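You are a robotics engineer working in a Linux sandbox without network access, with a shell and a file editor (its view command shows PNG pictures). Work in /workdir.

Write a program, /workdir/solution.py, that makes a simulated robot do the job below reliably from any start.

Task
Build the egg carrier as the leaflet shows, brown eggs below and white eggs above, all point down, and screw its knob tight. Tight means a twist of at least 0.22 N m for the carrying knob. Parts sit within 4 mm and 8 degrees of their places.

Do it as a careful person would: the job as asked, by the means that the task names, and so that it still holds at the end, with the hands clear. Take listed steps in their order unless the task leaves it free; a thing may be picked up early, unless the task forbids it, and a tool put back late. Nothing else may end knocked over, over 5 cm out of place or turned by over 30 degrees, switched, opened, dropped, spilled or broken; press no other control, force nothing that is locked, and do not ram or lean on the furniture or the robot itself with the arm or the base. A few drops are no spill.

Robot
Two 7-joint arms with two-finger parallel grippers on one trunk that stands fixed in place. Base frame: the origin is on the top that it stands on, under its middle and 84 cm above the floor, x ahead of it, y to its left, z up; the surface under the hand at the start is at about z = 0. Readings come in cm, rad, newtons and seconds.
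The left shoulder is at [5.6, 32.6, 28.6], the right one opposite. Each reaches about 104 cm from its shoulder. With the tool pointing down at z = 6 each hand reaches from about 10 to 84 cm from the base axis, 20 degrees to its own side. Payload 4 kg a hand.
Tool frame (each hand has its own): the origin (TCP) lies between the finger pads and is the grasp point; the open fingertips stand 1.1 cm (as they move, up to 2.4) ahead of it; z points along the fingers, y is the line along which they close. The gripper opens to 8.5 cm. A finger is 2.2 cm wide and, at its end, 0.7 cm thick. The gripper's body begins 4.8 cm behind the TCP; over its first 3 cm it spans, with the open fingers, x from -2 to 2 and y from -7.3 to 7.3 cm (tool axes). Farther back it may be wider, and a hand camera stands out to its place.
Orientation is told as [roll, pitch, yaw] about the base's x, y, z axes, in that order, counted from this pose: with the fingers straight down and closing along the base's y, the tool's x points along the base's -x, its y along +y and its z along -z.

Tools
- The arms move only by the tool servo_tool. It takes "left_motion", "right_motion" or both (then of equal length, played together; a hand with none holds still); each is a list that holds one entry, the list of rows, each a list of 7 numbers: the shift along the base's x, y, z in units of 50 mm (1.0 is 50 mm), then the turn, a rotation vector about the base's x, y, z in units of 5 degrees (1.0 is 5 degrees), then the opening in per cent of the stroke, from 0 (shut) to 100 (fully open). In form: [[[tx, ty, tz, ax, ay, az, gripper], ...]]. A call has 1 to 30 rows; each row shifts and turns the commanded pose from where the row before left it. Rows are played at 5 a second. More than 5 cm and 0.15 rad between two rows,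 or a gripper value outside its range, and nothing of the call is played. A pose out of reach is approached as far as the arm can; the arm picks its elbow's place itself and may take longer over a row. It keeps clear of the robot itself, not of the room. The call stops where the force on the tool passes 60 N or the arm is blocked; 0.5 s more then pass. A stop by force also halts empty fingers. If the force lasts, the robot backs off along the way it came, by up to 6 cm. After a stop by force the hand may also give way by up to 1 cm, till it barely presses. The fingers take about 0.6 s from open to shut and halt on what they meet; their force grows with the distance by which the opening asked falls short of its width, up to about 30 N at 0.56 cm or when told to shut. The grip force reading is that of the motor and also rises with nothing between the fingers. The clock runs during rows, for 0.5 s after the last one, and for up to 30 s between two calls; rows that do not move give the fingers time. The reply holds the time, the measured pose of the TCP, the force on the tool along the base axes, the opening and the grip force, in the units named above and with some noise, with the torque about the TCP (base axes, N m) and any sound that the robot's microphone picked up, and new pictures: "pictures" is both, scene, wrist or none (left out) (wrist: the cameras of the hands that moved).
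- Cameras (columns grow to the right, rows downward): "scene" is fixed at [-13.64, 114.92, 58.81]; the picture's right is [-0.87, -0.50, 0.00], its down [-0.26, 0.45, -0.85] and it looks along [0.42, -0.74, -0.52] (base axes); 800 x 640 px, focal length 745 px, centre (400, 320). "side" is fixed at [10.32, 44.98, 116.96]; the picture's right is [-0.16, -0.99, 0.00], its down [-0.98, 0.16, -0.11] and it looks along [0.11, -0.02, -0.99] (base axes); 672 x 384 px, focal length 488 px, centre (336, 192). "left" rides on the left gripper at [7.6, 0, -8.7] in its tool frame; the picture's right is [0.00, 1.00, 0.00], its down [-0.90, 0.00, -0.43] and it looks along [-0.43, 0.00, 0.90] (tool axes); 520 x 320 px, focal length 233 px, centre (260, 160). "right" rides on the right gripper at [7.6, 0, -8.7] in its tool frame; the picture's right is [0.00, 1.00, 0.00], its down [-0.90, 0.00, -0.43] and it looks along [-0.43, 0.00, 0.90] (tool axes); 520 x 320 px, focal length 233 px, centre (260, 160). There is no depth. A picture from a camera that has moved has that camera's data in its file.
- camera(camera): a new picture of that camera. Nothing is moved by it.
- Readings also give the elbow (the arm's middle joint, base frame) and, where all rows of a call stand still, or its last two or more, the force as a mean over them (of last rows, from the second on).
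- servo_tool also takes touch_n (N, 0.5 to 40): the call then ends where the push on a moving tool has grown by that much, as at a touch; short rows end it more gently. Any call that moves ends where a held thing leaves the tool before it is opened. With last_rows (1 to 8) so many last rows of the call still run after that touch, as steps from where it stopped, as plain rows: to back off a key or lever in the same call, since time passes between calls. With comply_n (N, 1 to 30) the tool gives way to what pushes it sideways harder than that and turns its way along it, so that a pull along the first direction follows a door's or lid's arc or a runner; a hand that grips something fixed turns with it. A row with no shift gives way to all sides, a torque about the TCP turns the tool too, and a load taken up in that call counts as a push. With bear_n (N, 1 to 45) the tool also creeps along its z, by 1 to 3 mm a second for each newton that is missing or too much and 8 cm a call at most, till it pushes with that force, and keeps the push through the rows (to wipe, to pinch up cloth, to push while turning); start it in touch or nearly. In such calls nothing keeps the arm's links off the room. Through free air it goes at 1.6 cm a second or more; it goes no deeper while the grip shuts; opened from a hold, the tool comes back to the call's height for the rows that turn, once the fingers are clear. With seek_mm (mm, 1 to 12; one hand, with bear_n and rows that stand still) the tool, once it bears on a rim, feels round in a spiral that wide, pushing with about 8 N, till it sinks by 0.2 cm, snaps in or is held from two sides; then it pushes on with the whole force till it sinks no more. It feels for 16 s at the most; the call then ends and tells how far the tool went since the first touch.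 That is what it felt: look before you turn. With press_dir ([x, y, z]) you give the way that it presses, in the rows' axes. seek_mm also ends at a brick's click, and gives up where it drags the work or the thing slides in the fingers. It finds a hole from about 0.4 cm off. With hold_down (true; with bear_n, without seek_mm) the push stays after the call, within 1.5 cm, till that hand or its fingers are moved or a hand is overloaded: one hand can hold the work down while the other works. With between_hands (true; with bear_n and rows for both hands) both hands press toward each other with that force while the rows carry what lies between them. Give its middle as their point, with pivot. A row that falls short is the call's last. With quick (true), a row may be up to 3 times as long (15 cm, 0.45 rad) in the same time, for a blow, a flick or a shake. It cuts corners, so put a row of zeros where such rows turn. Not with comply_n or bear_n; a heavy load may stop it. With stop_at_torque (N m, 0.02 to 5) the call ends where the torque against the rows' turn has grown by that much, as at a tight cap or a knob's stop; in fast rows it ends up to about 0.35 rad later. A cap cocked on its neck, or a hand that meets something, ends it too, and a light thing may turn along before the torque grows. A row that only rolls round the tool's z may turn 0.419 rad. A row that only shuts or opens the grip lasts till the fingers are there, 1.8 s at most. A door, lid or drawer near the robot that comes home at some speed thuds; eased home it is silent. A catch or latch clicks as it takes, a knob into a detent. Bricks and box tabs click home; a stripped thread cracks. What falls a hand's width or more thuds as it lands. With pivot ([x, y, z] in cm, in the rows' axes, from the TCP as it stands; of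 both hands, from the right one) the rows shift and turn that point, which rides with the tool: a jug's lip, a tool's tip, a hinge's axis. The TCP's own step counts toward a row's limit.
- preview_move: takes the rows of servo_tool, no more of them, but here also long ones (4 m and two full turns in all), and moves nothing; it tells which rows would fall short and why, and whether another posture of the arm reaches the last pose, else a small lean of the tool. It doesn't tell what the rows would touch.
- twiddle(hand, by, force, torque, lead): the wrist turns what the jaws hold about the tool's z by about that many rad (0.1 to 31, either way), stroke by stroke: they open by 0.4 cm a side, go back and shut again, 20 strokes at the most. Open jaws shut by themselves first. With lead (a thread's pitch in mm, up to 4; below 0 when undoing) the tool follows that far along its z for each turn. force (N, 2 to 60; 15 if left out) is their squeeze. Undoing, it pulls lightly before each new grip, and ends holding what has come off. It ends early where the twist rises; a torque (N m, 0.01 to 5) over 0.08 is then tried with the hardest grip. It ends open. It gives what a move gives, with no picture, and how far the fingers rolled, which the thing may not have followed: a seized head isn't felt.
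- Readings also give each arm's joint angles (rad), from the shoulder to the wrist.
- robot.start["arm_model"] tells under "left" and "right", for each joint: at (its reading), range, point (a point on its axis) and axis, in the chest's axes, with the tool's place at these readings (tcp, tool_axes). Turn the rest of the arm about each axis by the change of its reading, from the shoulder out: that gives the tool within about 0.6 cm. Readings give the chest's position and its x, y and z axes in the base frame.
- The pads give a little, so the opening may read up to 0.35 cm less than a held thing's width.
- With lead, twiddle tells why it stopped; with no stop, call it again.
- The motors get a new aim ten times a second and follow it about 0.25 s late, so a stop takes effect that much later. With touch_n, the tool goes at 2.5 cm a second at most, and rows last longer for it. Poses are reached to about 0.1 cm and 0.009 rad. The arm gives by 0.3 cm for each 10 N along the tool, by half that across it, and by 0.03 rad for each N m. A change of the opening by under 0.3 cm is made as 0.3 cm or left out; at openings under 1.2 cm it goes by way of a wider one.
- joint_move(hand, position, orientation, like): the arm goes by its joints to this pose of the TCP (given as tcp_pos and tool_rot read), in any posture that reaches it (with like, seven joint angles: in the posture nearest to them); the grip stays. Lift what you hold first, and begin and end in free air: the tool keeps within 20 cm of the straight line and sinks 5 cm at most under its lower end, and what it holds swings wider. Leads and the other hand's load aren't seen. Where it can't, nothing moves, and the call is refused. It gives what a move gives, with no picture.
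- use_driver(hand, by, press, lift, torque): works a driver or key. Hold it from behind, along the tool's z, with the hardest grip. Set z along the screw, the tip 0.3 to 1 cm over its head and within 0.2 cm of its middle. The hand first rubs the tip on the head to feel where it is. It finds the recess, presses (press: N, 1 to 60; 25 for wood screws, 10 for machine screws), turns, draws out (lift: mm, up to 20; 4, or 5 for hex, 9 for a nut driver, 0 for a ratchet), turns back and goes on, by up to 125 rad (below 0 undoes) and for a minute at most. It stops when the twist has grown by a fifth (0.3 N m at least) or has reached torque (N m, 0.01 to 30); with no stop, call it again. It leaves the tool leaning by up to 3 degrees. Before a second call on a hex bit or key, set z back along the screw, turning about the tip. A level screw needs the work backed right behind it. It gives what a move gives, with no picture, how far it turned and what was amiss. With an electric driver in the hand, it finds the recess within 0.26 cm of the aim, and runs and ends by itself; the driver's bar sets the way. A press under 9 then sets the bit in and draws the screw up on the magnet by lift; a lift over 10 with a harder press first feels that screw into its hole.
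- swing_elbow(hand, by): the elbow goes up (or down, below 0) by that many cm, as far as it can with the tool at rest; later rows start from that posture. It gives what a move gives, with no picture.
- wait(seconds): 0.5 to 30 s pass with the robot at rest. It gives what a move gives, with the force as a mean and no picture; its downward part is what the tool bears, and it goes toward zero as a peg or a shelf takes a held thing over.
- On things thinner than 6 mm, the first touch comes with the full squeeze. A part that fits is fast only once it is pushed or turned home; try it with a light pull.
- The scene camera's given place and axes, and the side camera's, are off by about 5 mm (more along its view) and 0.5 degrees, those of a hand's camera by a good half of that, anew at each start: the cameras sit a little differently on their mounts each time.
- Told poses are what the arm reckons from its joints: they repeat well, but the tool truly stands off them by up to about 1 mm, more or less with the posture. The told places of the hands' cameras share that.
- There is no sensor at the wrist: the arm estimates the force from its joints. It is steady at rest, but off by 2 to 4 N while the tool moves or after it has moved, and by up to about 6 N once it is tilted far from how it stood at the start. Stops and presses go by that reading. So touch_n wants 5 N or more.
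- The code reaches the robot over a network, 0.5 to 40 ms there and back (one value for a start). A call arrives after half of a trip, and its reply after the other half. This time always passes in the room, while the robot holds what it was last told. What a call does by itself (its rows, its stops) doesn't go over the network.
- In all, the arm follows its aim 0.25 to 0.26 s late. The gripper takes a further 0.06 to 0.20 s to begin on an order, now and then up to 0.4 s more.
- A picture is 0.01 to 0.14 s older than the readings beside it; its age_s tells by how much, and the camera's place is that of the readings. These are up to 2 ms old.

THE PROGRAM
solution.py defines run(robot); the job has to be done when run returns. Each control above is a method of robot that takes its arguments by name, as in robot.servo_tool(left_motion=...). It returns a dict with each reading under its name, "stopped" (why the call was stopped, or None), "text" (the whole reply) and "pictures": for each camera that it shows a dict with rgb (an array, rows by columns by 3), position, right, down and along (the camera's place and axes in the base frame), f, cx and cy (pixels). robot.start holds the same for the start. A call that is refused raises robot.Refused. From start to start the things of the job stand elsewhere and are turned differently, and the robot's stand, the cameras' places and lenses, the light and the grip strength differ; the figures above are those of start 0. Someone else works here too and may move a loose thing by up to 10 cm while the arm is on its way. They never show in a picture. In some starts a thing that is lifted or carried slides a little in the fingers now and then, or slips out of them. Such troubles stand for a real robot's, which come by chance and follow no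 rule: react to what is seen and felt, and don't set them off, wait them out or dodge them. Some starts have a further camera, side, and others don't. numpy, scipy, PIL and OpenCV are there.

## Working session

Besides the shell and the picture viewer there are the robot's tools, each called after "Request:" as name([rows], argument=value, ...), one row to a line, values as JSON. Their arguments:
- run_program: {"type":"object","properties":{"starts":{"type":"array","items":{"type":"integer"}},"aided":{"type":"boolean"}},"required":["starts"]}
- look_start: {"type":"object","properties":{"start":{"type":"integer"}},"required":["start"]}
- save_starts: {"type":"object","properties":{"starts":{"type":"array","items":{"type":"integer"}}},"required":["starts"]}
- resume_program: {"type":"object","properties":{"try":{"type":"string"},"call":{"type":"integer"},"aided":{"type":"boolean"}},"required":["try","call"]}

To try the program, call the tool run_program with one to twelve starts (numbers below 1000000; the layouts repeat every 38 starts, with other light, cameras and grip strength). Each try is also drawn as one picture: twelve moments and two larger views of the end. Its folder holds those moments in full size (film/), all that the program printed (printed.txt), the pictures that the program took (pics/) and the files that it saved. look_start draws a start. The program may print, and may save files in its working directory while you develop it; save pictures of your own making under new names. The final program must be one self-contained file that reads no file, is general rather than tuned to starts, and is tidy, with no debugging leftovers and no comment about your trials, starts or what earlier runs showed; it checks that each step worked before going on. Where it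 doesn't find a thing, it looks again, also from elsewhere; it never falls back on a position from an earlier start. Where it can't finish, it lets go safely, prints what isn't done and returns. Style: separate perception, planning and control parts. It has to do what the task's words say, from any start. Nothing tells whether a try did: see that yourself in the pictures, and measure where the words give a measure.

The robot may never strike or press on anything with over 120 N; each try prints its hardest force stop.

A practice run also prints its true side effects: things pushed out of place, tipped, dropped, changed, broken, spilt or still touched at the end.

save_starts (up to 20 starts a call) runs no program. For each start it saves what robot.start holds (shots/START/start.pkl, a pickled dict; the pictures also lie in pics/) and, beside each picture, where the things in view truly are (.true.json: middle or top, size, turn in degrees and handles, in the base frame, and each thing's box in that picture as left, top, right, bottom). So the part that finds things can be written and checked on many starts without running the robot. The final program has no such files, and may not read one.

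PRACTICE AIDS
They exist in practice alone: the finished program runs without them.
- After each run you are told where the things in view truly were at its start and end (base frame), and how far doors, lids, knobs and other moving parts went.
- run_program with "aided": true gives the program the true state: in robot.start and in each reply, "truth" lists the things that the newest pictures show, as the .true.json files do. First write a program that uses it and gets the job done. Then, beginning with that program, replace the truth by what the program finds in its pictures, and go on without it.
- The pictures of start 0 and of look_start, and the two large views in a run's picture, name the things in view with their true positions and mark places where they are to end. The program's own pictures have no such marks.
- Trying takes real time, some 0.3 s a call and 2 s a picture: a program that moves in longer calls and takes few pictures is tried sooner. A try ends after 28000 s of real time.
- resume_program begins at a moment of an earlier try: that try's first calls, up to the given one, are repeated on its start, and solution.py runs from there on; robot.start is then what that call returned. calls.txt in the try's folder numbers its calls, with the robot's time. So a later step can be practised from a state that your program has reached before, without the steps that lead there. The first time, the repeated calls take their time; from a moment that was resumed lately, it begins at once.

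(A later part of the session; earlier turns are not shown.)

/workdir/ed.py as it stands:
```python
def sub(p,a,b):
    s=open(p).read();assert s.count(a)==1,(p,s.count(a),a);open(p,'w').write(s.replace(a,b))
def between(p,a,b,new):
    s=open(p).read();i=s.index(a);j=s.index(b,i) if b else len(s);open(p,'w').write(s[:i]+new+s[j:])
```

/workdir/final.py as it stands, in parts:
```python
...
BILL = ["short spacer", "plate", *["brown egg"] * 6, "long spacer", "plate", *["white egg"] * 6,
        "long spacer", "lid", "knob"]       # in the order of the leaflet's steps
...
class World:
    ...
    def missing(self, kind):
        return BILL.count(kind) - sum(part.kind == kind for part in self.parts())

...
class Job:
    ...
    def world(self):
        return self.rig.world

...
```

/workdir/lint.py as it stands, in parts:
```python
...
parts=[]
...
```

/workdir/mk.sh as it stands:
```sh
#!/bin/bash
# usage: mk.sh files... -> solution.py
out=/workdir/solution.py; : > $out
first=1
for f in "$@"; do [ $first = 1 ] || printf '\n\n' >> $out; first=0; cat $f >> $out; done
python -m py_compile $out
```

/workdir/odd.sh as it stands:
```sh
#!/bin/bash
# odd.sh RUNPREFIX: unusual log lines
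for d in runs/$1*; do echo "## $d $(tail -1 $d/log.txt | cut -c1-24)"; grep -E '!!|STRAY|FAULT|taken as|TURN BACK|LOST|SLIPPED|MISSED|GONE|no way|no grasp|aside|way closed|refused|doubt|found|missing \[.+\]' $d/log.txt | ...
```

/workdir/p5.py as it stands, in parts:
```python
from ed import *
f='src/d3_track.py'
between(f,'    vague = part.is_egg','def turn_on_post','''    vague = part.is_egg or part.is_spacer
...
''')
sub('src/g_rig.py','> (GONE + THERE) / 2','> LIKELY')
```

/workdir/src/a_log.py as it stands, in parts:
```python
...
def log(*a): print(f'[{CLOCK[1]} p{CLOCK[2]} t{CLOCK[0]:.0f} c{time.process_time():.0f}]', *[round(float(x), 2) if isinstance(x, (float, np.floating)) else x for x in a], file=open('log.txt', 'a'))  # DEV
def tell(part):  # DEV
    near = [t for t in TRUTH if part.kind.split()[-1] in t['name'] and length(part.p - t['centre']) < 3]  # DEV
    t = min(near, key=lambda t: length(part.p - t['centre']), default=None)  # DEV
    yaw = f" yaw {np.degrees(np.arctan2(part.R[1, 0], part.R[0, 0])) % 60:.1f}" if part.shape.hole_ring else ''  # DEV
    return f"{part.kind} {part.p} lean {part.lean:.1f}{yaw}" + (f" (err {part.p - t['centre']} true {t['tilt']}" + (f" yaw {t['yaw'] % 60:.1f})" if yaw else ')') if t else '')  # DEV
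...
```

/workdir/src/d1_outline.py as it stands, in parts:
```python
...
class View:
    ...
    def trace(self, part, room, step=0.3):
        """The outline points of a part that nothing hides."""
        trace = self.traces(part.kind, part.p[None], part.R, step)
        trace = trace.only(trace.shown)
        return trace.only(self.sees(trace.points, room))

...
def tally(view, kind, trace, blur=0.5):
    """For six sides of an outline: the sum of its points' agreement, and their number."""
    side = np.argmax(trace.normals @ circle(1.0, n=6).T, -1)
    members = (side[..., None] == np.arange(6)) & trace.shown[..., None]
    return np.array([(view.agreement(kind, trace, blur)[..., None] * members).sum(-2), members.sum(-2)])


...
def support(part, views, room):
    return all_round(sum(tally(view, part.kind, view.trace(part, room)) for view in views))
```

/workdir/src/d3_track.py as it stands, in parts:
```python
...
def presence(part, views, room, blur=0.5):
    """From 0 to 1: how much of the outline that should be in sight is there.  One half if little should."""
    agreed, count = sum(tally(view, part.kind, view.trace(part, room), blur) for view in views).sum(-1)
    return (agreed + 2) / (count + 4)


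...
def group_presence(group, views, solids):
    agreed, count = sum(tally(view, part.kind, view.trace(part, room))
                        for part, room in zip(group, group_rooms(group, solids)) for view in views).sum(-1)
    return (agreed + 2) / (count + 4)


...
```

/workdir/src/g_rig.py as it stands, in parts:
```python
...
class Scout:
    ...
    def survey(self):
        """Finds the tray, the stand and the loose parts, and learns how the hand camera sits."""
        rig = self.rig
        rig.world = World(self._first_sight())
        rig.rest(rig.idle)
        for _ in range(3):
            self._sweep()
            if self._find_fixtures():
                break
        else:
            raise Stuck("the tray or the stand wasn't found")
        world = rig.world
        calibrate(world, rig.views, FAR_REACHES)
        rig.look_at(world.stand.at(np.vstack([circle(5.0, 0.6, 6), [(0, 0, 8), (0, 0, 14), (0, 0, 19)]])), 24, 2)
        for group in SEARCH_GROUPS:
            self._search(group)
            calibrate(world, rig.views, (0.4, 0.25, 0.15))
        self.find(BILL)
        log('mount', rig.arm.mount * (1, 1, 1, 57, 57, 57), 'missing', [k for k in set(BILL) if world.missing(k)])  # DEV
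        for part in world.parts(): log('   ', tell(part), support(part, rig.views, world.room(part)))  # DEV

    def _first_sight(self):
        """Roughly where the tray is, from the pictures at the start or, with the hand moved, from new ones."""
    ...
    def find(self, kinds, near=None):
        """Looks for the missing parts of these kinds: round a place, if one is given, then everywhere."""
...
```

```bash
cd /workdir && cat src/d1_outline.py src/d2_find.py
```

```text
# =============================================================================
# Perception: outlines in pictures
# =============================================================================

COLOURS = {     # ranges of hue (degrees), saturation and brightness
    "brown egg": ((8, 29), (0.27, 0.72), (0.08, 1.0)),
    "white egg": ((0, 360), (0.0, 0.33), (0.18, 1.0)),
    "short spacer": ((0, 360), (0.0, 0.3), (0.14, 1.0)),
    "long spacer": ((0, 360), (0.0, 0.3), (0.14, 1.0)),
    "plate": ((200, 240), (0.35, 1.0), (0.05, 1.0)),
    "lid": ((40, 68), (0.45, 1.0), (0.12, 1.0)),
    "knob": ((0, 360), (0.0, 0.45), (0.0, 0.42)),
    "stand": ((0, 360), (0.0, 0.5), (0.0, 1.0)),
    "tray": ((28.5, 40), (0.55, 1.0), (0.12, 1.0)),
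}


def turned_outline(eyes, profile, step, centre=(0.0, 0.0)):
    """The edges that a turned profile shows to each of the eyes (n, 3).  Yields points (n, m, 3),
    the outward normals of their planes of sight, and which of them show."""
    profile, origin = np.array(profile, float), np.array([*centre, 0.0])
    runs = np.diff(profile, axis=0)
    faces = unit(np.stack([runs[:, 1], -runs[:, 0]], 1))
    for k, (r, z) in enumerate(profile[1:-1]):
        out = circle(1.0, n=int(np.clip(2 * np.pi * r / step, 10, 22 / step)))
        points = origin + r * out + z * UP
        sight = eyes[:, None] - points
        before, after = (face[0] * out + face[1] * UP for face in faces[k:k + 2])
        first, second = (sight * before).sum(-1) > 0, (sight * after).sum(-1) > 0
        convex = runs[k, 0] * runs[k + 1, 1] > runs[k, 1] * runs[k + 1, 0]
        if r <= BORE and faces[k:k + 2, 0].min() < 0:
            shown = second if faces[k, 0] < 0 else first
        elif length(runs[k:k + 2]).min() > 0.45:
            shown = (first | second) & convex
        else:
            shown = (first != second) & convex
        normals = unit(np.cross(np.cross(UP, out), sight))
        normals *= np.where((normals * (before + after)).sum(-1, keepdims=True) < 0, -1, 1)
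        yield np.broadcast_to(points, sight.shape), normals, shown
    for (r, low), (wider, rise) in zip(profile, runs):
        if wider == 0 and rise > 1.0:
            toward = (eyes - origin) * (1, 1, 0)
            cos = np.minimum(r / np.maximum(length(toward), 1e-9), 1.0)[:, None]
            heights = np.linspace(low, low + rise, 3 + int(rise / step))[1:-1, None] * UP
            for side in (-1, 1):
                out = cos * unit(toward) + side * np.sqrt(1 - cos ** 2) * np.cross(UP, unit(toward))
                points = origin + r * out[:, None] + heights
                steep = length(toward) > r + 0.15 * np.abs(eyes[:, 2])
                yield points, np.broadcast_to(out[:, None], points.shape), np.tile(steep[:, None], len(heights))


def egg_outline(eyes, profile, step):
    r, z = np.array(profile).T
    rise = unit(np.stack([np.gradient(z), -np.gradient(r)], 1))[:, 1]
    toward = unit(eyes)[:, None]
    across = unit(np.cross(toward, (0.01, 0.02, 1.0)))
    cos, sin, _ = circle(1.0, n=round(16 / step)).T[..., None]
    ring, reach = cos * across + sin * np.cross(toward, across), 2.4
    for _ in range(2):
        lean = np.minimum(reach / length(eyes)[:, None, None], 0.9)
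        normals = np.sqrt(1 - lean ** 2) * ring + lean * toward
        radius, height = (np.interp(normals[..., 2:], rise, values) for values in (r, z))
        points = radius * unit(normals * (1, 1, 0)) + height * UP
        reach = (points * normals).sum(-1, keepdims=True)
    return points, normals, np.ones(points.shape[:2], bool)


def tray_outline(eyes, step):
    for out, along in ((X, Y), (-X, Y), (Y, X), (-Y, X)):
        half, facing = along @ TRAY_HALF, (eyes - out * TRAY_HALF) @ out > 0
        for edge, shown in ((out + UP, ~facing), (out - UP, facing)):
            points = edge * TRAY_HALF + np.arange(step - half, half, 1.5 * step)[:, None] * along
            normals = unit(np.cross(along, eyes[:, None] - points))
            normals *= np.where(normals @ edge < 0, -1, 1)[..., None]
            yield np.broadcast_to(points, normals.shape), normals, np.tile(shown[:, None], len(points))


def outline(kind, eyes, step):
    """Outline points of a kind of part in its own frame, for each eye: as turned_outline, joined."""
    shape, model = SHAPES[kind], Part(kind, np.zeros(3))

    def joined(pieces, solids=()):
        points, normals, shown = (np.concatenate(column, 1) for column in zip(*pieces))
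        for solid in solids:
            shown &= solid.chord(points, eyes[:, None]) < 0.3
        return points, normals, shown

    if model.is_egg:
        return egg_outline(eyes, shape.profile, step)
    if kind == "tray":
        return joined(tray_outline(eyes, step))
    body = joined(turned_outline(eyes, shape.profile, step), [] if model.is_spacer else model.solids())
    if not shape.hole_ring:
        return body
    r, (_, low, high) = shape.hole_radius, shape.drums[0]
    wall = (r + 1, high), (r, high), (r, low), (r + 1, low)
    rims = [rim for hole in model.holes() for rim in turned_outline(eyes, wall, 1.4 * step, hole[:2])]
    return joined([body, joined(rims, model.solids()[1:])])


def white_balanced(rgb):
    """The picture from 0 to 1, with the colour cast of its greyish areas taken out."""
    sample = rgb[::4, ::4].reshape(-1, 3)
    bright = sample.max(1)
    grey = sample[(sample.min(1) > 0.68 * bright) & (bright > 45) & (bright < 240)]
    cast = np.median(grey / grey.mean(1, keepdims=True), 0) if len(grey) > 100 else 1.0
    return np.clip(rgb / (255 * cast), 0, 1).astype(np.float32)


@dataclass
class Trace:
    """Outline points in a picture: the points and the normals of their planes of sight in the base
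    frame, their pixels, the outward directions in the picture, pixels per cm, and which show."""
    points: np.ndarray
    normals: np.ndarray
    pixels: np.ndarray
    across: np.ndarray
    scale: np.ndarray
    shown: np.ndarray

    def only(self, keep):
        return Trace(*(value[keep] for value in vars(self).values()))


class View:
    """A picture.  mount, which all pictures of a camera share, is the shift and turn by which the
    camera truly sits off its told place; cover are the solids of the robot that stood in sight."""

    def __init__(self, picture, mount, cover=(), opening=None):
        self.told_eye = np.array(picture["position"], float)
        self.told_axes = np.stack([picture[name] for name in ("right", "down", "along")], 1)
        self.f, self.centre = picture["f"], np.array([picture["cx"], picture["cy"]]) - 0.5
        self.mount, self.cover = mount, Obstacles(cover)
        rgb = cv2.GaussianBlur(np.asarray(picture["rgb"], np.float32), (0, 0), 0.7)
        self.tones, self.hsv = np.log(rgb + 30), cv2.cvtColor(white_balanced(rgb), cv2.COLOR_RGB2HSV)
        self.depth = np.full(rgb.shape[:2], np.inf, np.float32)
        if opening is not None:
            self._mask_hand(opening)
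        self.depth[:3] = self.depth[-3:] = self.depth[:, :3] = self.depth[:, -3:] = -np.inf
        self._colours, self._grains = {}, {}

    def _mask_hand(self, opening):
        self.depth[-22:] = 0.0
        balls = hand_in_sight(opening)
        local = (balls[:, :3] - CAMERA_AT) @ CAMERA_AXES - self.mount[:3]
        for (x, y, z), r in sorted(zip(local, balls[:, 3]), key=lambda ball: -ball[0][2]):
            u, v = self.centre + self.f * np.array([x, y]) / z
            cv2.circle(self.depth, (round(u), round(v)), round(self.f * r / z) + 3, float(z - r), -1)

    @property
    def eye(self):
        return self.told_eye + self.told_axes @ self.mount[:3]

    @property
    def axes(self):
        return self.told_axes @ turn(self.mount[3:])

    def project(self, points):
        """Pixels and depths of the points, and which of them are in the picture and clear of the hand."""
        local = (points - self.eye) @ self.axes
        depth = np.maximum(local[..., 2], 1e-3)
        pixels = self.centre + self.f * local[..., :2] / depth[..., None]
        return pixels, depth, (depth > 2) & (depth < self.at(self.depth, pixels))

    def at(self, image, pixels):
        """The values of an image at the nearest pixels."""
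        u, v = np.moveaxis(np.clip(pixels + 0.5, 0, np.array(image.shape[1::-1]) - 1).astype(int), -1, 0)
        return image[v, u]

    def sees(self, points, room):
        seen = self.project(points)[2]
        seen[seen] = ~(room.hide(points[seen], self.eye) | self.cover.hide(points[seen], self.eye))
        return seen

    def traces(self, kind, centres, R, step):
        """The outlines of a kind of part, turned by R, at each of the centres; near ones share theirs."""
        _, first, cell = np.unique(np.round(centres / 4) @ (1e6, 1e3, 1), return_index=True, return_inverse=True)
        points, normals, shown = outline(kind, (self.eye - centres[first]) @ R, step)
        order = np.arange(len(first))[:, None], np.argsort(~shown, 1, kind="stable")[:, :shown.sum(1).max()]
        points, normals, shown = points[order] @ R.T, normals[order] @ R.T, shown[order]
        flat = (normals @ self.axes)[..., :2]
        points = centres[:, None] + points[cell]
        pixels, depth, clear = self.project(points)
        scale = self.f / (depth * length(flat)[cell] + 1e-6)
        return Trace(points, normals[cell], pixels, unit(flat)[cell], scale, shown[cell] & clear)

    def trace(self, part, room, step=0.3):
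        """The outline points of a part that nothing hides."""
        trace = self.traces(part.kind, part.p[None], part.R, step)
        trace = trace.only(trace.shown)
        return trace.only(self.sees(trace.points, room))

    def colour(self, kind):
        """Where the picture has the colour of this kind of part."""
        if kind not in self._colours:
            low, high = np.array(COLOURS[kind]).T
            self._colours[kind] = ((self.hsv >= low - 1e-4) & (self.hsv <= high + 1e-4)).all(-1)
        return self._colours[kind]

    def shade(self, part):
        """How bright a part's face is against the picture as a whole."""
        face = self.project(part.p + circle(0.5 * part.shape.radius, n=6) @ self.axes.T)[0]
        return np.median(self.at(self.hsv, face)[:, 2]) / np.median(self.hsv[::4, ::4, 2])

    def grain(self, blur):
        """The edges within about so many pixels: their doubled direction (two layers) and their clarity."""
        blur = round(2 * blur) / 2
        if blur not in self._grains:
            gx, gy = (cv2.Sobel(self.tones, -1, dx, 1 - dx, scale=0.125) for dx in (1, 0))
            tensor = np.dstack([(gx * gx - gy * gy).sum(-1), (2 * gx * gy).sum(-1), (gx * gx + gy * gy).sum(-1)])
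            gain = np.exp(-2 * self.tones.mean(-1))
            noise = 4 * np.percentile((tensor[..., 2] / gain)[::4, ::4], 35) * gain + 0.02 ** 2
            tensor, noise = (cv2.GaussianBlur(layer, (0, 0), blur) for layer in (tensor, noise))
            self._grains[blur] = (tensor / (tensor[..., 2] + noise)[..., None]).astype(np.float16)
        return self._grains[blur]

    def hints(self, kind, points, size):
        """At which of the points the picture has the kind's colour and edges that run in several
        directions, within the size."""
        pixels, depth, clear = self.project(points)
        blur = np.clip(round(0.6 * size * self.f / np.median(depth[clear] if clear.any() else depth)), 2, 16)
        coloured = cv2.GaussianBlur(self.colour(kind).astype(np.float32), (0, 0), 1.5 * blur)
        grain = self.at(self.grain(blur), pixels).astype(float)
        return (self.at(coloured, pixels) > 0.22) & (grain[:, 2] - length(grain[:, :2]) > 0.3)

    def agreement(self, kind, trace, blur=0.5):
        """For each outline point, from 0 to 1: does an edge of the right run and colour lie there?"""
        x, y = np.moveaxis(trace.across, -1, 0)
        edge = (self.at(self.grain(blur), trace.pixels)[..., :2] * np.stack([x * x - y * y, 2 * x * y], -1)).sum(-1)
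        inside = self.at(self.colour(kind), trace.pixels - (2.0 + blur) * trace.across)
        return np.clip(edge, 0, 1) * np.where(inside, 1.0, 0.25)

    def edges(self, kind, trace, reach):
        """How many pixels outward of each outline point the likeliest edge lies, and its weight."""
        offsets = np.arange(-2 * round(reach) - 3, 2 * round(reach) + 4) / 2
        pixels = (trace.pixels[:, None] + offsets[:, None] * trace.across[:, None]).astype(np.float32)
        tones = cv2.remap(self.tones, pixels[..., 0], pixels[..., 1], cv2.INTER_LINEAR, borderMode=cv2.BORDER_REPLICATE)
        slope = length(tones[:, 2:] - tones[:, :-2])
        before, peak, after, offsets = slope[:, :-2], slope[:, 1:-1], slope[:, 2:], offsets[2:-2]
        inside = self.at(self.colour(kind), pixels[:, 2:-2] - 2.5 * trace.across[:, None])
        weight = ((peak >= before) & (peak > after)) * peak ** 2 / (peak ** 2 + 0.06 ** 2) * np.where(inside, 1.0, 0.2)
        best = np.arange(len(peak)), np.argmax(weight * np.sqrt(peak) * np.exp(-(1.4 * offsets / reach) ** 2), 1)
        fraction = 0.25 * (before - after)[best] / np.minimum((before - 2 * peak + after)[best], -1e-6)
        return offsets[best[1]] + np.clip(fraction, -0.25, 0.25), weight[best]


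def adjust(parts, spreads, views, rooms, reaches, mounts=(), frame=np.eye(3), pivot=0.0):
    """Moves the parts, and the given camera mounts, until the outlines lie on the pictures' edges.
    A part's spread tells how far it may be off: three shifts and three turns, along the frame's axes
    and about a pivot so far up its own axis.  Parts beyond the last spread ride on the first part.
    Each round looks for edges within its reach (cm).  Returns the moved parts."""
    bodies = [k if k < len(spreads) else 0 for k in range(len(parts))]
    stiffness = np.concatenate([*spreads, *[MOUNT_SPREAD] * len(mounts)]) ** -2.0
    moved = np.zeros(len(stiffness))
    for reach in reaches:
        pivots = [part.at(pivot * UP) for part in parts]
        rows = [row for part, k, room in zip(parts, bodies, rooms) for view in views
                for row in _edge_rows(part, pivots[k], k, view, room, reach, mounts, len(moved))]
        if not rows:
            break
        J, miss, weight, slack = (np.concatenate(column) for column in zip(*rows))
        for k in range(2 * len(spreads)):
            J[:, 3 * k:3 * k + 3] = J[:, 3 * k:3 * k + 3] @ frame
        step = np.zeros(len(moved))
        for tolerance in (0.8, 0.5, 0.35, 0.3):
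            trust = weight / (1 + ((miss - J @ step) / (tolerance * slack)) ** 2) ** 2 / (0.4 * slack) ** 2
            normal = J.T @ (J * trust[:, None]) + np.diag(stiffness)
            step = np.linalg.solve(normal, J.T @ (trust * miss) - stiffness * moved)
        moved += step
        changes = step.reshape(-1, 2, 3)
        parts = [part.turned(turn(frame @ changes[k, 1]), pivots[k]).shifted(frame @ changes[k, 0])
                 for part, k in zip(parts, bodies)]
        for mount, change in zip(mounts, changes[len(spreads):]):
            mount += change.ravel()
    return parts


def _edge_rows(part, pivot, index, view, room, reach, mounts, size):
    """What one view's edges say about one part: derivatives, misses, weights and reach, in pixels."""
    trace = view.trace(part, room)
    if len(trace.points) > 4:
        slack = np.clip(reach * np.median(trace.scale), 1.5, 16)
        miss, weight = view.edges(part.kind, trace, slack)
        pull, J = trace.normals * trace.scale[:, None], np.zeros((len(miss), size))
        J[:, 6 * index:6 * index + 6] = np.hstack([pull, np.cross(trace.points - pivot, pull)])
        for k, mount in enumerate(mounts):
            if mount is view.mount:
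                first, lever = size - 6 * (len(mounts) - k), np.cross(trace.points - view.eye, pull)
                J[:, first:first + 6] = -np.hstack([pull @ view.axes, lever @ view.axes])
        yield J, miss, weight, np.full(len(miss), slack)


MOUNT_SPREAD = np.array([0.4, 0.4, 0.6, 0.008, 0.008, 0.008])


def tally(view, kind, trace, blur=0.5):
    """For six sides of an outline: the sum of its points' agreement, and their number."""
    side = np.argmax(trace.normals @ circle(1.0, n=6).T, -1)
    members = (side[..., None] == np.arange(6)) & trace.shown[..., None]
    return np.array([(view.agreement(kind, trace, blur)[..., None] * members).sum(-2), members.sum(-2)])


def all_round(tallies):
    """From 0 to 1: how well an outline is borne out on all of its sides.  Little of it in sight counts as poor."""
    return np.exp(np.log((tallies[0] + 0.4) / (tallies[1] + 1.5)).mean(-1))


def support(part, views, room):
    return all_round(sum(tally(view, part.kind, view.trace(part, room)) for view in views))
# =============================================================================
# Perception: finding and measuring the parts
# =============================================================================

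FREE_SPREAD = np.array([0.8, 0.8, 0.3, 0.3, 0.3, 0.3])
RESTING_SPREAD = np.array([0.6, 0.6, 0.02, 0.003, 0.003, 0.3])
FAR_REACHES, NEAR_REACHES = (0.9, 0.6, 0.4, 0.25, 0.15), (0.3, 0.15, 0.1)
DARK = 0.68            # a shade between those of the knob and of a white egg
SEARCH_GROUPS = (      # the kinds, largest first; the pitch of the search; the support that leaves no doubt
    (("plate", "lid"), 0.7, 0.5),
    (("brown egg", "white egg"), 0.5, 0.45),
    (("knob", "long spacer", "short spacer"), 0.4, 0.55),
)


def patch(middle, reach, pitch):
    """A level square of points."""
    x, y = grid(*[np.arange(-reach, reach + 1e-6, pitch)] * 2)
    return middle + np.stack([x, y, 0 * x], 1)


def resting_turns(kind):
    """The orientations in which a kind of part may rest, as finely as the search needs them."""
    if kind in ("tray", "stand"):
        return [np.eye(3)]
    if SHAPES[kind].hole_ring:
        return list(spin(np.arange(0, 60, 12)))
    leans = {"knob": ((90, 10), (180, 1)), "long spacer": ((90, 16), (50, 12))}.get(kind, ((90, 12),))
    turns = [spin(360 * k / n) @ turn(np.radians(lean) * Y) for lean, n in leans for k in range(n)]
    return [np.eye(3)] + [R for R in turns if kind == "knob" or R[:, 2] @ (0.01, 1, 3) > 0]


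def likely_places(kind, views, room, spots, tolerance):
    """Yields the parts, resting on the spots, whose outlines the views show best within the tolerance."""
    shape = SHAPES[kind]
    size = max(shape.radius, 0.75 * shape.half_height) if shape.radius < 3 else 0.6 * shape.radius
    middles = spots + (2.2 if kind in ("tray", "stand") else min(1.5, shape.half_height)) * UP
    seen = np.array([view.sees(middles, room) for view in views])
    hinted = kind == "tray" or np.array([view.hints(kind, middles, size) for view in views])
    keep = (seen & hinted).sum(0) >= np.maximum(0.45 * seen.sum(0), 1)
    spots, seen, turns = spots[keep], seen[:, keep], np.array(resting_turns(kind))
    centres = np.array([spots + Part(kind, UP, R).drop() * UP for R in turns])
    tallies = np.zeros((2, len(turns), len(spots), 6))
    for view, rows in zip(views, seen):
        for k, R in enumerate(turns if rows.any() else ()):
            trace = view.traces(kind, centres[k, rows], R, 0.4 + 0.16 * shape.radius)
            tallies[:, k, rows] += tally(view, kind, trace, np.clip(tolerance * np.median(trace.scale), 1, 8))
    score = all_round(tallies)
    while score.size and score.max() > 0.28:
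        k, best = np.unravel_index(np.argmax(score), score.shape)
        yield Part(kind, centres[k, best], turns[k])
        alike = (np.abs(turns[:, :, 2] @ turns[k, :, 2]) > 0.75) | (shape.radius > 2)
        score[np.ix_(alike, length(spots - spots[best]) < 0.7 * shape.radius + 0.5)] = 0


def fit(part, spread, views, room, reaches):
    return adjust([part], [spread], views, [room], reaches)[0]


def misfit(part, views, room):
    """From 0 to 1: how far the edges in the pictures lie off the part's outline."""
    traces = [(view, trace) for view in views for trace in [view.trace(part, room)] if len(trace.points)]
    if not traces:
        return 1.0
    miss, weight = np.hstack([view.edges(part.kind, trace, 2.5) for view, trace in traces])
    return 1 - np.mean(weight / (1 + (miss / 0.8) ** 2))


def settled(part, world, leeway=10):
    """The part in the resting pose next to its own, and how far it may be off that; None if none is near."""
    axis = part.axis
    if part.is_egg:
        seats = world.holes() + EGG_SEAT * UP
        seat = seats[np.argmin(length(seats - part.p))]
        if length(seat - part.p) < 1.0:
            spread = np.array([0.15, 0.15, 0.05, 0.3, 0.3, 0.3])
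            upright = Part(part.kind, part.p * (1, 1, 0) + seat * UP)
            return (upright, spread * (1, 1, 1, 0.03, 0.03, 1)) if part.lean < 1.5 * leeway else (part, spread)
    if min(part.lean, 180 - part.lean) < leeway:
        axis = UP * np.sign(axis[2])
    elif not part.is_egg:
        if abs(part.lean - 90) > leeway:
            return None
        axis = unit(axis * (1, 1, 0))
    rested = Part(part.kind, part.p.copy(), upright_to(axis) @ upright_to(part.axis).T @ part.R)
    levels = [world.floor(part.p, reach) + rested.drop() for reach in (-0.5, 0, part.shape.radius)]
    rested.p[2] = min(levels, key=lambda level: abs(level - part.p[2]))
    if abs(rested.p[2] - part.p[2]) > min(0.06 * leeway, 0.6):
        return None
    rolls = part.is_egg and abs(axis[2]) < 1
    return rested, np.array([0.6, 0.6, 0.08, 0.2, 0.2, 0.2]) if rolls else RESTING_SPREAD


def measure(part, views, room, world, reaches=FAR_REACHES):
    """The pose, near the given one, that fits the views best; a resting pose if it fits nearly as well as any."""
    free = fit(part, FREE_SPREAD, views, room, reaches)
    if part.is_egg and free.lean > 30:
        ends = [fit(replace(free, R=R), FREE_SPREAD, views, room, reaches) for R in (free.R, free.R @ upright_to(-UP))]
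        free = part = min(ends, key=lambda egg: misfit(egg, views, room))
    rests = [fit(*rest, views, room, rounds) for start, rounds in ((part, reaches), (free, NEAR_REACHES))
             for rest in [settled(start, world, 18)] if rest]
    return min([free] + rests, key=lambda pose: misfit(pose, views, room) + 0.06 * (pose is free))


def overlap(a, b):
    """How deep two parts reach into each other."""
    balls = np.vstack([a.balls(), [*a.p, 0.5]])
    return -Obstacles(b.solids()).clearance(balls[None, :, :3], balls[:, 3])[0]


def too_dark(part, views, room):
    """Whether what fits as a white egg is a dark thing, which may have much the same outline and greys."""
    shades = [view.shade(part) for view in views if view.sees(part.p[None], room)[0]]
    return part.kind == "white egg" and bool(shades) and np.median(shades) < DARK


def detect(group, views, world, area=None, lenience=0.0):
    """Looks for the group's missing parts in the views, on the spots of the area (a middle and a
    radius), and adds them to the world.  Returns the finds that remain in doubt, the likeliest first."""
    kinds, pitch, sure = group
    room, spots, doubts = world.room(), world.spots(pitch, area), []
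    spots = spots[room.clearance(spots[:, None] + 1.3 * UP, np.zeros(1)) > 0.5]

    def apart(part):
        return all(overlap(part, other) < 0.5 for other in world.parts() if other is not world.tray)

    for kind in kinds:
        places = spots.copy()
        if kind.endswith("egg"):
            seats = world.holes() + (EGG_SEAT - SHAPES[kind].half_height) * UP
            places = np.vstack([spots[spots[:, 2] <= MAT_TOP], seats])
        elif SHAPES[kind].hole_ring:
            places[:, 2] = world.floor(spots, 3.0)
        guesses = filter(apart, likely_places(kind, views, room, places, 0.6 * pitch))
        for _ in range(world.missing(kind) + 6):
            guess = world.missing(kind) and next(guesses, None)
            if guess:
                part = measure(guess, views, world.room(), world)
                score = 0.0 if too_dark(part, views, world.room()) else support(part, views, world.room())
                if score > sure + 0.1 and apart(part):
                    world.loose.append(part)
                else:
                    doubts.append((score, part))
    remaining = []
    for score, part in sorted(doubts, key=lambda doubt: -doubt[0]):
        if world.missing(part.kind) and apart(part) and score > 0.3:
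            (world.loose if support(part, views, world.room()) > sure - lenience else remaining).append(part)
    return [part for part in remaining if world.missing(part.kind) and apart(part)]


def best_place(kind, views, room, spots):
    """The tray or the stand on one of the spots, or None."""
    spread = RESTING_SPREAD * (3, 3, 1, 1, 1, 0.01)
    guesses = islice(likely_places(kind, views, room, spots, 0.5), 3)
    found = [fit(guess, spread, views, room, FAR_REACHES) for guess in guesses]
    return max(found, key=lambda part: support(part, views, room), default=None)


def find_tray(view):
    """The egg tray, which is the largest orange thing in a picture of the counter, or None."""
    orange = cv2.morphologyEx(view.colour("tray").astype(np.uint8), cv2.MORPH_OPEN, np.ones((5, 5), np.uint8))
    if orange.sum() < 500:
        return None
    ray = view.axes @ [*(np.median(np.argwhere(orange), 0)[::-1] - view.centre) / view.f, 1]
    middle = view.eye + ray * (MAT_TOP + TRAY_HALF[2] - view.eye[2]) / ray[2]
    return best_place("tray", [view], Obstacles([]), patch(middle - TRAY_HALF[2] * UP, 11, 0.7))


def calibrate(world, views, reaches):
    """Fits the cameras' mounts and all parts at once, with the parts that rest on something kept on it."""
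    parts = [part for part in world.parts() if part not in world.built]
    fixed = RESTING_SPREAD * (1, 1, 1, 0.3, 0.3, 0.03)
    starts = [(settled(part, world, 5) or (part, FREE_SPREAD)) if part in world.loose else (part, fixed)
              for part in parts]
    mounts = list({id(view.mount): view.mount for view in views}.values())
    fitted = adjust(*zip(*starts), views, [world.room(part) for part in parts], reaches, mounts)
    for part, pose in zip(parts, fitted):
        part.take_pose(pose)
    world.kitchen = Kitchen(world.tray)
```

```bash
cd /workdir && python - <<'E'
from ed import sub
sub('src/d1_outline.py','''def all_round(tallies):
''','''def total_tally(part, views, room, blur=0.5):
    return sum((tally(view, part.kind, view.trace(part, room), blur) for view in views), np.zeros((2, 6)))


def all_round(tallies):
''')
sub('src/d1_outline.py','''    return all_round(sum(tally(view, part.kind, view.trace(part, room)) for view in views))''','''    return all_round(total_tally(part, views, room))''')
sub('src/d3_track.py','''    agreed, count = sum(tally(view, part.kind, view.trace(part, room), blur) for view in views).sum(-1)
''','''    agreed, count = total_tally(part, views, room, blur).sum(-1)
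''')
sub('src/d3_track.py','''    agreed, count = sum(tally(view, part.kind, view.trace(part, room))
                        for part, room in zip(group, group_rooms(group, solids)) for view in views).sum(-1)
''','''    rooms = group_rooms(group, solids)
    agreed, count = sum(total_tally(part, views, room) for part, room in zip(group, rooms)).sum(-1)
''')
sub('src/g_rig.py','''        self.find(BILL)
        log('mount', rig.arm.mount * (1, 1, 1, 57, 57, 57), 'missing', [k for k in set(BILL) if world.missing(k)])  # DEV
        for part in world.parts(): log('   ', tell(part), support(part, rig.views, world.room(part)))  # DEV
''','''        log('mount', rig.arm.mount * (1, 1, 1, 57, 57, 57), 'missing', [k for k in set(BILL) if world.missing(k)])  # DEV
        for part in world.parts(): log('   ', tell(part), support(part, rig.views, world.room(part)))  # DEV
        self.find(BILL)
''')
E
./mk.sh src/*.py && python lint.py; grep -n "rig.views\|self.views" src/*.py | grep -v DEV | cut -c1-170
```

```text
unused []
undefined []
  local unused adjust {'mount'}
2477 lines; over 120: 0 max 120
src/g_rig.py:15:        self.world, self.views = None, []
src/g_rig.py:81:        self.views = self.views[-23:] + [view]
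src/g_rig.py:90:            postures = plan_look(self.space(arm), arm.q, arm.body(), room, targets, distance, steepest, self.views)
src/g_rig.py:120:        calibrate(world, rig.views, FAR_REACHES)
src/g_rig.py:124:            calibrate(world, rig.views, (0.4, 0.25, 0.15))
src/g_rig.py:155:        tray = best_place("tray", rig.views, room, patch(rig.world.tray.p * (1, 1, 0) + MAT_TOP * UP, 5.6, 0.7))
src/g_rig.py:158:            stand = best_place("stand", rig.views, world.room(), patch(world.kitchen.origin + MAT_TOP * UP, 7, 0.7))
src/g_rig.py:160:            world.stand = stand if stand and support(stand, rig.views, world.room()) > 0.2 else None
src/g_rig.py:167:            for doubt in detect(group, rig.views, rig.world, area)[:3]:
src/g_rig.py:171:                    detect(group, close or rig.views, rig.world, (doubt.p, 3.0), lenience=0.08)
src/g_rig.py:176:        rig.views = []
src/g_rig.py:186:            self.follow(world.tray, rig.views, far=True)
src/g_rig.py:187:            self.drop_stale(world.loose, rig.views)
src/g_rig.py:243:        views = rig.look_round(tier[1:], 21, 4, steepest=40) or rig.views
src/h_hand.py:44:            self.rig.views = []
src/h_hand.py:110:        arm.held, rig.views = squeezed(seen.seen_from(arm.p, arm.R), not part.is_egg), []
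src/i_job.py:156:        for look in (lambda: [rig.snap()], lambda: rig.look_round([goal], 16 + goal.shape.radius, 2) or rig.views):
```

```bash
cd /workdir && cat src/e1_space.py; ./odd.sh 027 200 8
```

```text
# =============================================================================
# Planning: room to move
# =============================================================================

JOINT_COST = np.array([1.0, 1.0, 0.8, 0.8, 0.4, 0.5, 0.25])
JOINT_SWEEP = np.array([60.0, 70.0, 50.0, 55.0, 30.0, 32.0, 10.0])   # cm of motion per rad, at most
MOST_LEAN = 88.0        # on its ways the tool never points upward
MOST_SAG = 1.5          # rad, of the upper arm: a lower elbow would be lifted by the robot itself


def joint_distance(a, b):
    return length((a - b) * JOINT_COST)


def joint_line(a, b):
    """Postures on the straight way from one to another, a few cm apart."""
    return np.linspace(a, b, 3 + int(np.abs(b - a) @ JOINT_SWEEP / 3.5 + np.abs(b - a).sum() / 0.3))


class Space:
    """The room that one arm has among a set of solids.  Gaps to the robot's own body count for less,
    by the factor shyness."""

    def __init__(self, chain, solids, shyness=1.0):
        self.chain, self.shyness = chain, shyness
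        self.room = Obstacles(solids)
        self.own = Obstacles(column(chain) + CAMERA_MAST)

    def _own_gap(self, centres, radii, limit=3.0):
        return self.own.clearance(centres, radii, limit * self.shyness) / self.shyness

    def hand_gap(self, p, R, balls, limit=3.0):
        """Clearance of the balls that ride with the tool, at each of the poses."""
        centres = carried(balls, p, R)
        return np.minimum(self.room.clearance(centres, balls[:, 3], limit), self._own_gap(centres, balls[:, 3], limit))

    def arm_gap(self, q):
        """Clearance of the links from the room, and of the arm from itself, in each posture."""
        p, R, points, _ = self.chain.frames(q)
        centres, radii = self.chain.link_balls(points)
        hand = carried(HAND_ROUGH, p, R)
        upper = length(hand[:, :, None] - centres[:, None, :5]) - HAND_ROUGH[:, 3:] - radii[:5]
        return np.min([self.room.clearance(centres, radii), self._own_gap(centres[:, 7:], radii[7:]),
                       upper.min((1, 2)) / self.shyness, (MOST_LEAN - angle(R[:, :, 2], -UP)) / 3], 0)

    def gap(self, q, balls):
        p, R, _, _ = self.chain.frames(q)
        return np.minimum(self.hand_gap(p, R, balls), self.arm_gap(q))

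    def gaps_along(self, a, b, balls):
        return self.gap(joint_line(a, b), balls)

    def follow(self, q, poses):
        """Plays tool poses from the postures q as the servo would.  Returns the last postures
        and, for each, the least room for the links and the least slack of the joints."""
        gap, slack = self.arm_gap(q), self.chain.slack(q)
        for p, R in poses:
            q, miss = self.chain.track(q, p, R)
            gap = np.minimum(gap, self.arm_gap(q))
            slack = np.minimum(slack, np.where(miss < 0.05, self.chain.slack(q), -1.0))
        return q, gap, slack


class Router:
    """Finds a way between two postures that is made of a few straight joint motions."""

    def __init__(self, space, balls, start, goal, margin):
        self.space, self.balls, self.margin = space, balls, margin
        self.ends = np.array([start, goal])
        self.end_gaps = space.gap(self.ends, balls) - 0.15
        self.rng = np.random.default_rng(0)

    def way(self, tries):
        """The postures to go through after the start, or None.  Grows a tree from each end."""
        start, goal = self.ends
        if self._advance(start, goal) is goal:
            return [goal]
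        trees = [[(start,)], [(goal,)]]
        for n, aim in enumerate(self._aims(tries)):
            side = n % 2
            reached = self._grow(trees[side], aim, 1.2)
            met = reached and self._grow(trees[1 - side], reached[-1], np.inf)
            if met and met[-1] is reached[-1]:
                way = list(reached + met[-2::-1])
                return self._straighten(way[::-1] if side else way)[1:]
        return None

    def _free(self, q):
        """Which postures have room and the elbow up; near an end, no more is asked than that end has."""
        away = np.abs(q[:, None] - self.ends) @ JOINT_SWEEP
        sag = np.maximum((np.abs(self.ends[:, 1]) + 0.02 - 0.002 * away).max(1), MOST_SAG)
        margin = np.minimum((self.end_gaps + 0.12 * away).min(1), self.margin)
        return (np.abs(q[:, 1]) < sag) & (self.space.gap(q, self.balls) >= margin)

    def _advance(self, a, b):
        """How far the arm gets from a toward b: b itself, a posture on the way, or None."""
        q = joint_line(a, b)
        for first in range(1, len(q), 24):
            free = self._free(q[first:first + 24])
            if not free.all():
                last = int(0.8 * (first + np.argmin(free) - 1))
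                return q[last] if last > 1 else None
        return b

    def _grow(self, tree, aim, stride):
        far = joint_distance(np.array([branch[-1] for branch in tree]), aim)
        branch = tree[np.argmin(far)]
        if far.min() > stride:
            aim = branch[-1] + (aim - branch[-1]) * stride / far.min()
        end = self._advance(branch[-1], aim)
        if end is not None:
            tree.append(branch + (end,))
            return tree[-1]
        return None

    def _aims(self, n):
        """Postures to grow toward: the ends with the hand drawn back, then ones round the direct way."""
        chain, rng, (start, goal) = self.space.chain, self.rng, self.ends
        q = np.tile(self.ends, (n // 2, 1))
        p, R, _, _ = chain.frames(q)
        back = rng.uniform((-26, -12, -4), (3, 12, 18), (n, 3)) * rng.uniform(0.25, 1, (n, 1))
        q = q + rng.normal(0, 0.15, (n, 7))
        drawn, _ = chain.track(q, p + back, turn(rng.normal(0, 0.12, (n, 3))) @ R, steps=4)
        between = start + (goal - start) * rng.uniform(-0.1, 1.1, (n, 1))
        between += rng.normal(0, 1, (n, 7)) * np.minimum(0.25 + 0.006 * np.arange(n), 1.3)[:, None]
        aims = np.where((rng.random(n) < 0.3 + 0.9 ** np.arange(n))[:, None], drawn, between)
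        return np.clip(aims, chain.low + 0.1, chain.high - 0.1)

    def _straighten(self, way):
        def passable(*stops):
            return all(self._advance(a, b) is b for a, b in zip(stops, stops[1:]))

        for share in (0.6, 0.5, 0.3, 0.0):
            i = 0
            while i < len(way) - 2:
                far = next((j for j in range(len(way) - 1, i + 1, -1) if passable(way[i], way[j])), i + 1)
                way, i = way[:i + 1] + way[far:], i + 1
            for i in range(1, len(way) - 1 if share else 0):
                before, after = way[i - 1], way[i + 1]
                behind, ahead = joint_distance(before, way[i]), joint_distance(way[i], after)
                pull = share * (before + behind / (behind + ahead) * (after - before) - way[i])
                for joints in (np.ones(7), np.arange(7) == 6, np.arange(7) >= 4, np.arange(7) % 2 == 0):
                    if passable(before, way[i] + pull * joints, after):
                        way[i] = way[i] + pull * joints
                        break
        return way


def route(space, balls, start, goal):
    """A way with a wide berth if there is one, else with a narrow one."""
    if space.gap(goal[None], balls)[0] < -0.3:
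        return None
    for margin, tries in ((2.2, 120), (0.8, 400), (0.3, 600)):
        way = Router(space, balls, start, goal, margin).way(tries)
        if way is not None:
            return way
    return None


def awkwardness(chain, q):
    """A cost for postures near a joint's end or with the upper arm or forearm wound far round."""
    wound = np.maximum(np.abs(q[:, 2]) - 1.5, 0) + np.maximum(np.abs(q[:, 4]) - 1.7, 0)
    return 1.5 * wound + 6 * np.maximum(0.3 - chain.slack(q), 0)


def good_postures(space, now, p, R, costs, balls, count=4):
    """The cheapest free postures that reach one of the poses, counting the way there."""
    free = np.flatnonzero(space.hand_gap(p, R, balls) > 2.0)
    index, q = space.chain.postures(p[free], R[free], slack=0.12)
    if not len(q):
        return []
    gap = space.arm_gap(q)
    cost = costs[free][index] + joint_distance(q, now) + awkwardness(space.chain, q) + (3 - gap)
    chosen = []
    for posture in q[gap > 1.5][np.argsort(cost[gap > 1.5])]:
        if len(chosen) < count and all(joint_distance(posture, other) > 0.5 for other in chosen):
            chosen.append(posture)
    return chosen


def plan_rest(space, now, balls):
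    """Postures in which an arm stands aside, out to its own side."""
    ahead, aside, height, heading = grid((8, 16), (14, 22), (6, 10, 16), np.arange(0, 360, 30))
    shoulder = space.chain.shoulder
    p = shoulder + np.stack([ahead, np.sign(shoulder[1]) * aside, height], 1)
    return good_postures(space, now, p, tool_axes(heading, 0 * heading), -aside / 4, balls)


def plan_look(space, now, balls, room, targets, distance, steepest, earlier):
    """Postures in which the hand camera shows the targets, from other sides than the earlier views
    and, if it can be, looking down no more steeply than given, in degrees."""
    heading, tilt, far = grid(np.arange(0, 360, 30), (-45, -30, -15, 0, 15, 30, 45), (0.85, 1.0, 1.25))
    R = tool_axes(heading, tilt)
    eyes = targets.mean(0) - distance * far[:, None] * (R @ CAMERA_AXES @ unit([0, -0.15, 1]))
    sight = targets - eyes[:, None]
    x, y, z = np.moveaxis(sight @ R @ CAMERA_AXES, -1, 0)
    worth = np.where((np.abs(x) < z) & (y > -0.58 * z) & (y < np.where(np.abs(x) < 0.2 * z, 0.45, 0.1) * z), 1.0, 0.0)
    slope = 90 - angle(sight, -UP)
    worth *= np.minimum(1.25 * distance / length(sight), 1)
    worth *= np.clip(np.minimum(slope / 36, 1 + (steepest - slope) / 45), 0, 1)
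    novelty = np.full(worth.shape, 1.3)
    for view in earlier:
        apart = angle(sight, targets - view.eye) / 50 + angle(R @ Y, view.axes[:, 0])[:, None] / 450
        novelty = np.where(view.sees(targets, room), np.minimum(novelty, np.minimum(apart, 1)), novelty)
    for eye, row in zip(eyes, worth):
        row[row > 0] *= ~room.hide(targets[row > 0], eye)
    gain = (worth * novelty).mean(1)
    useful = gain > 0.05
    return good_postures(space, now, (eyes - R @ CAMERA_AT)[useful], R[useful], -9 * gain[useful], balls)
## runs/027_start306 [118 p16 t245 c60] mount
[65 p10 t114 c44] doubt long spacer [47.03 12.65  3.49] lean 0.0 0.52
[94 p13 t201 c53] doubt short spacer [ 41.37 -11.15   2.4 ] lean 0.0 (err [-0.03 -0.05 -0.  ] true 0) 0.47
## runs/027_start324 [61 p10 t104 c46] mount 
## runs/027_start325 [65 p10 t116 c43] mount 
## runs/027_start327 [64 p10 t110 c41] mount 
## runs/027_start329 [60 p10 t102 c46] mount 
[60 p10 t102 c43] doubt long spacer [2.01 3.27 2.1 ] lean 0.0 0.5
## runs/027_start330 [66 p10 t117 c44] mount 
## runs/027_start331 [64 p10 t115 c44] mount 
## runs/027_start333 [69 p10 t124 c42] mount 
## runs/027_start336 [51 p10 t83 c44] mount [
## runs/027_start339 [46 p10 t75 c42] mount [
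## runs/027_start340 [65 p10 t105 c43] mount 
## runs/027_start341 [58 p10 t97 c39] mount [
```

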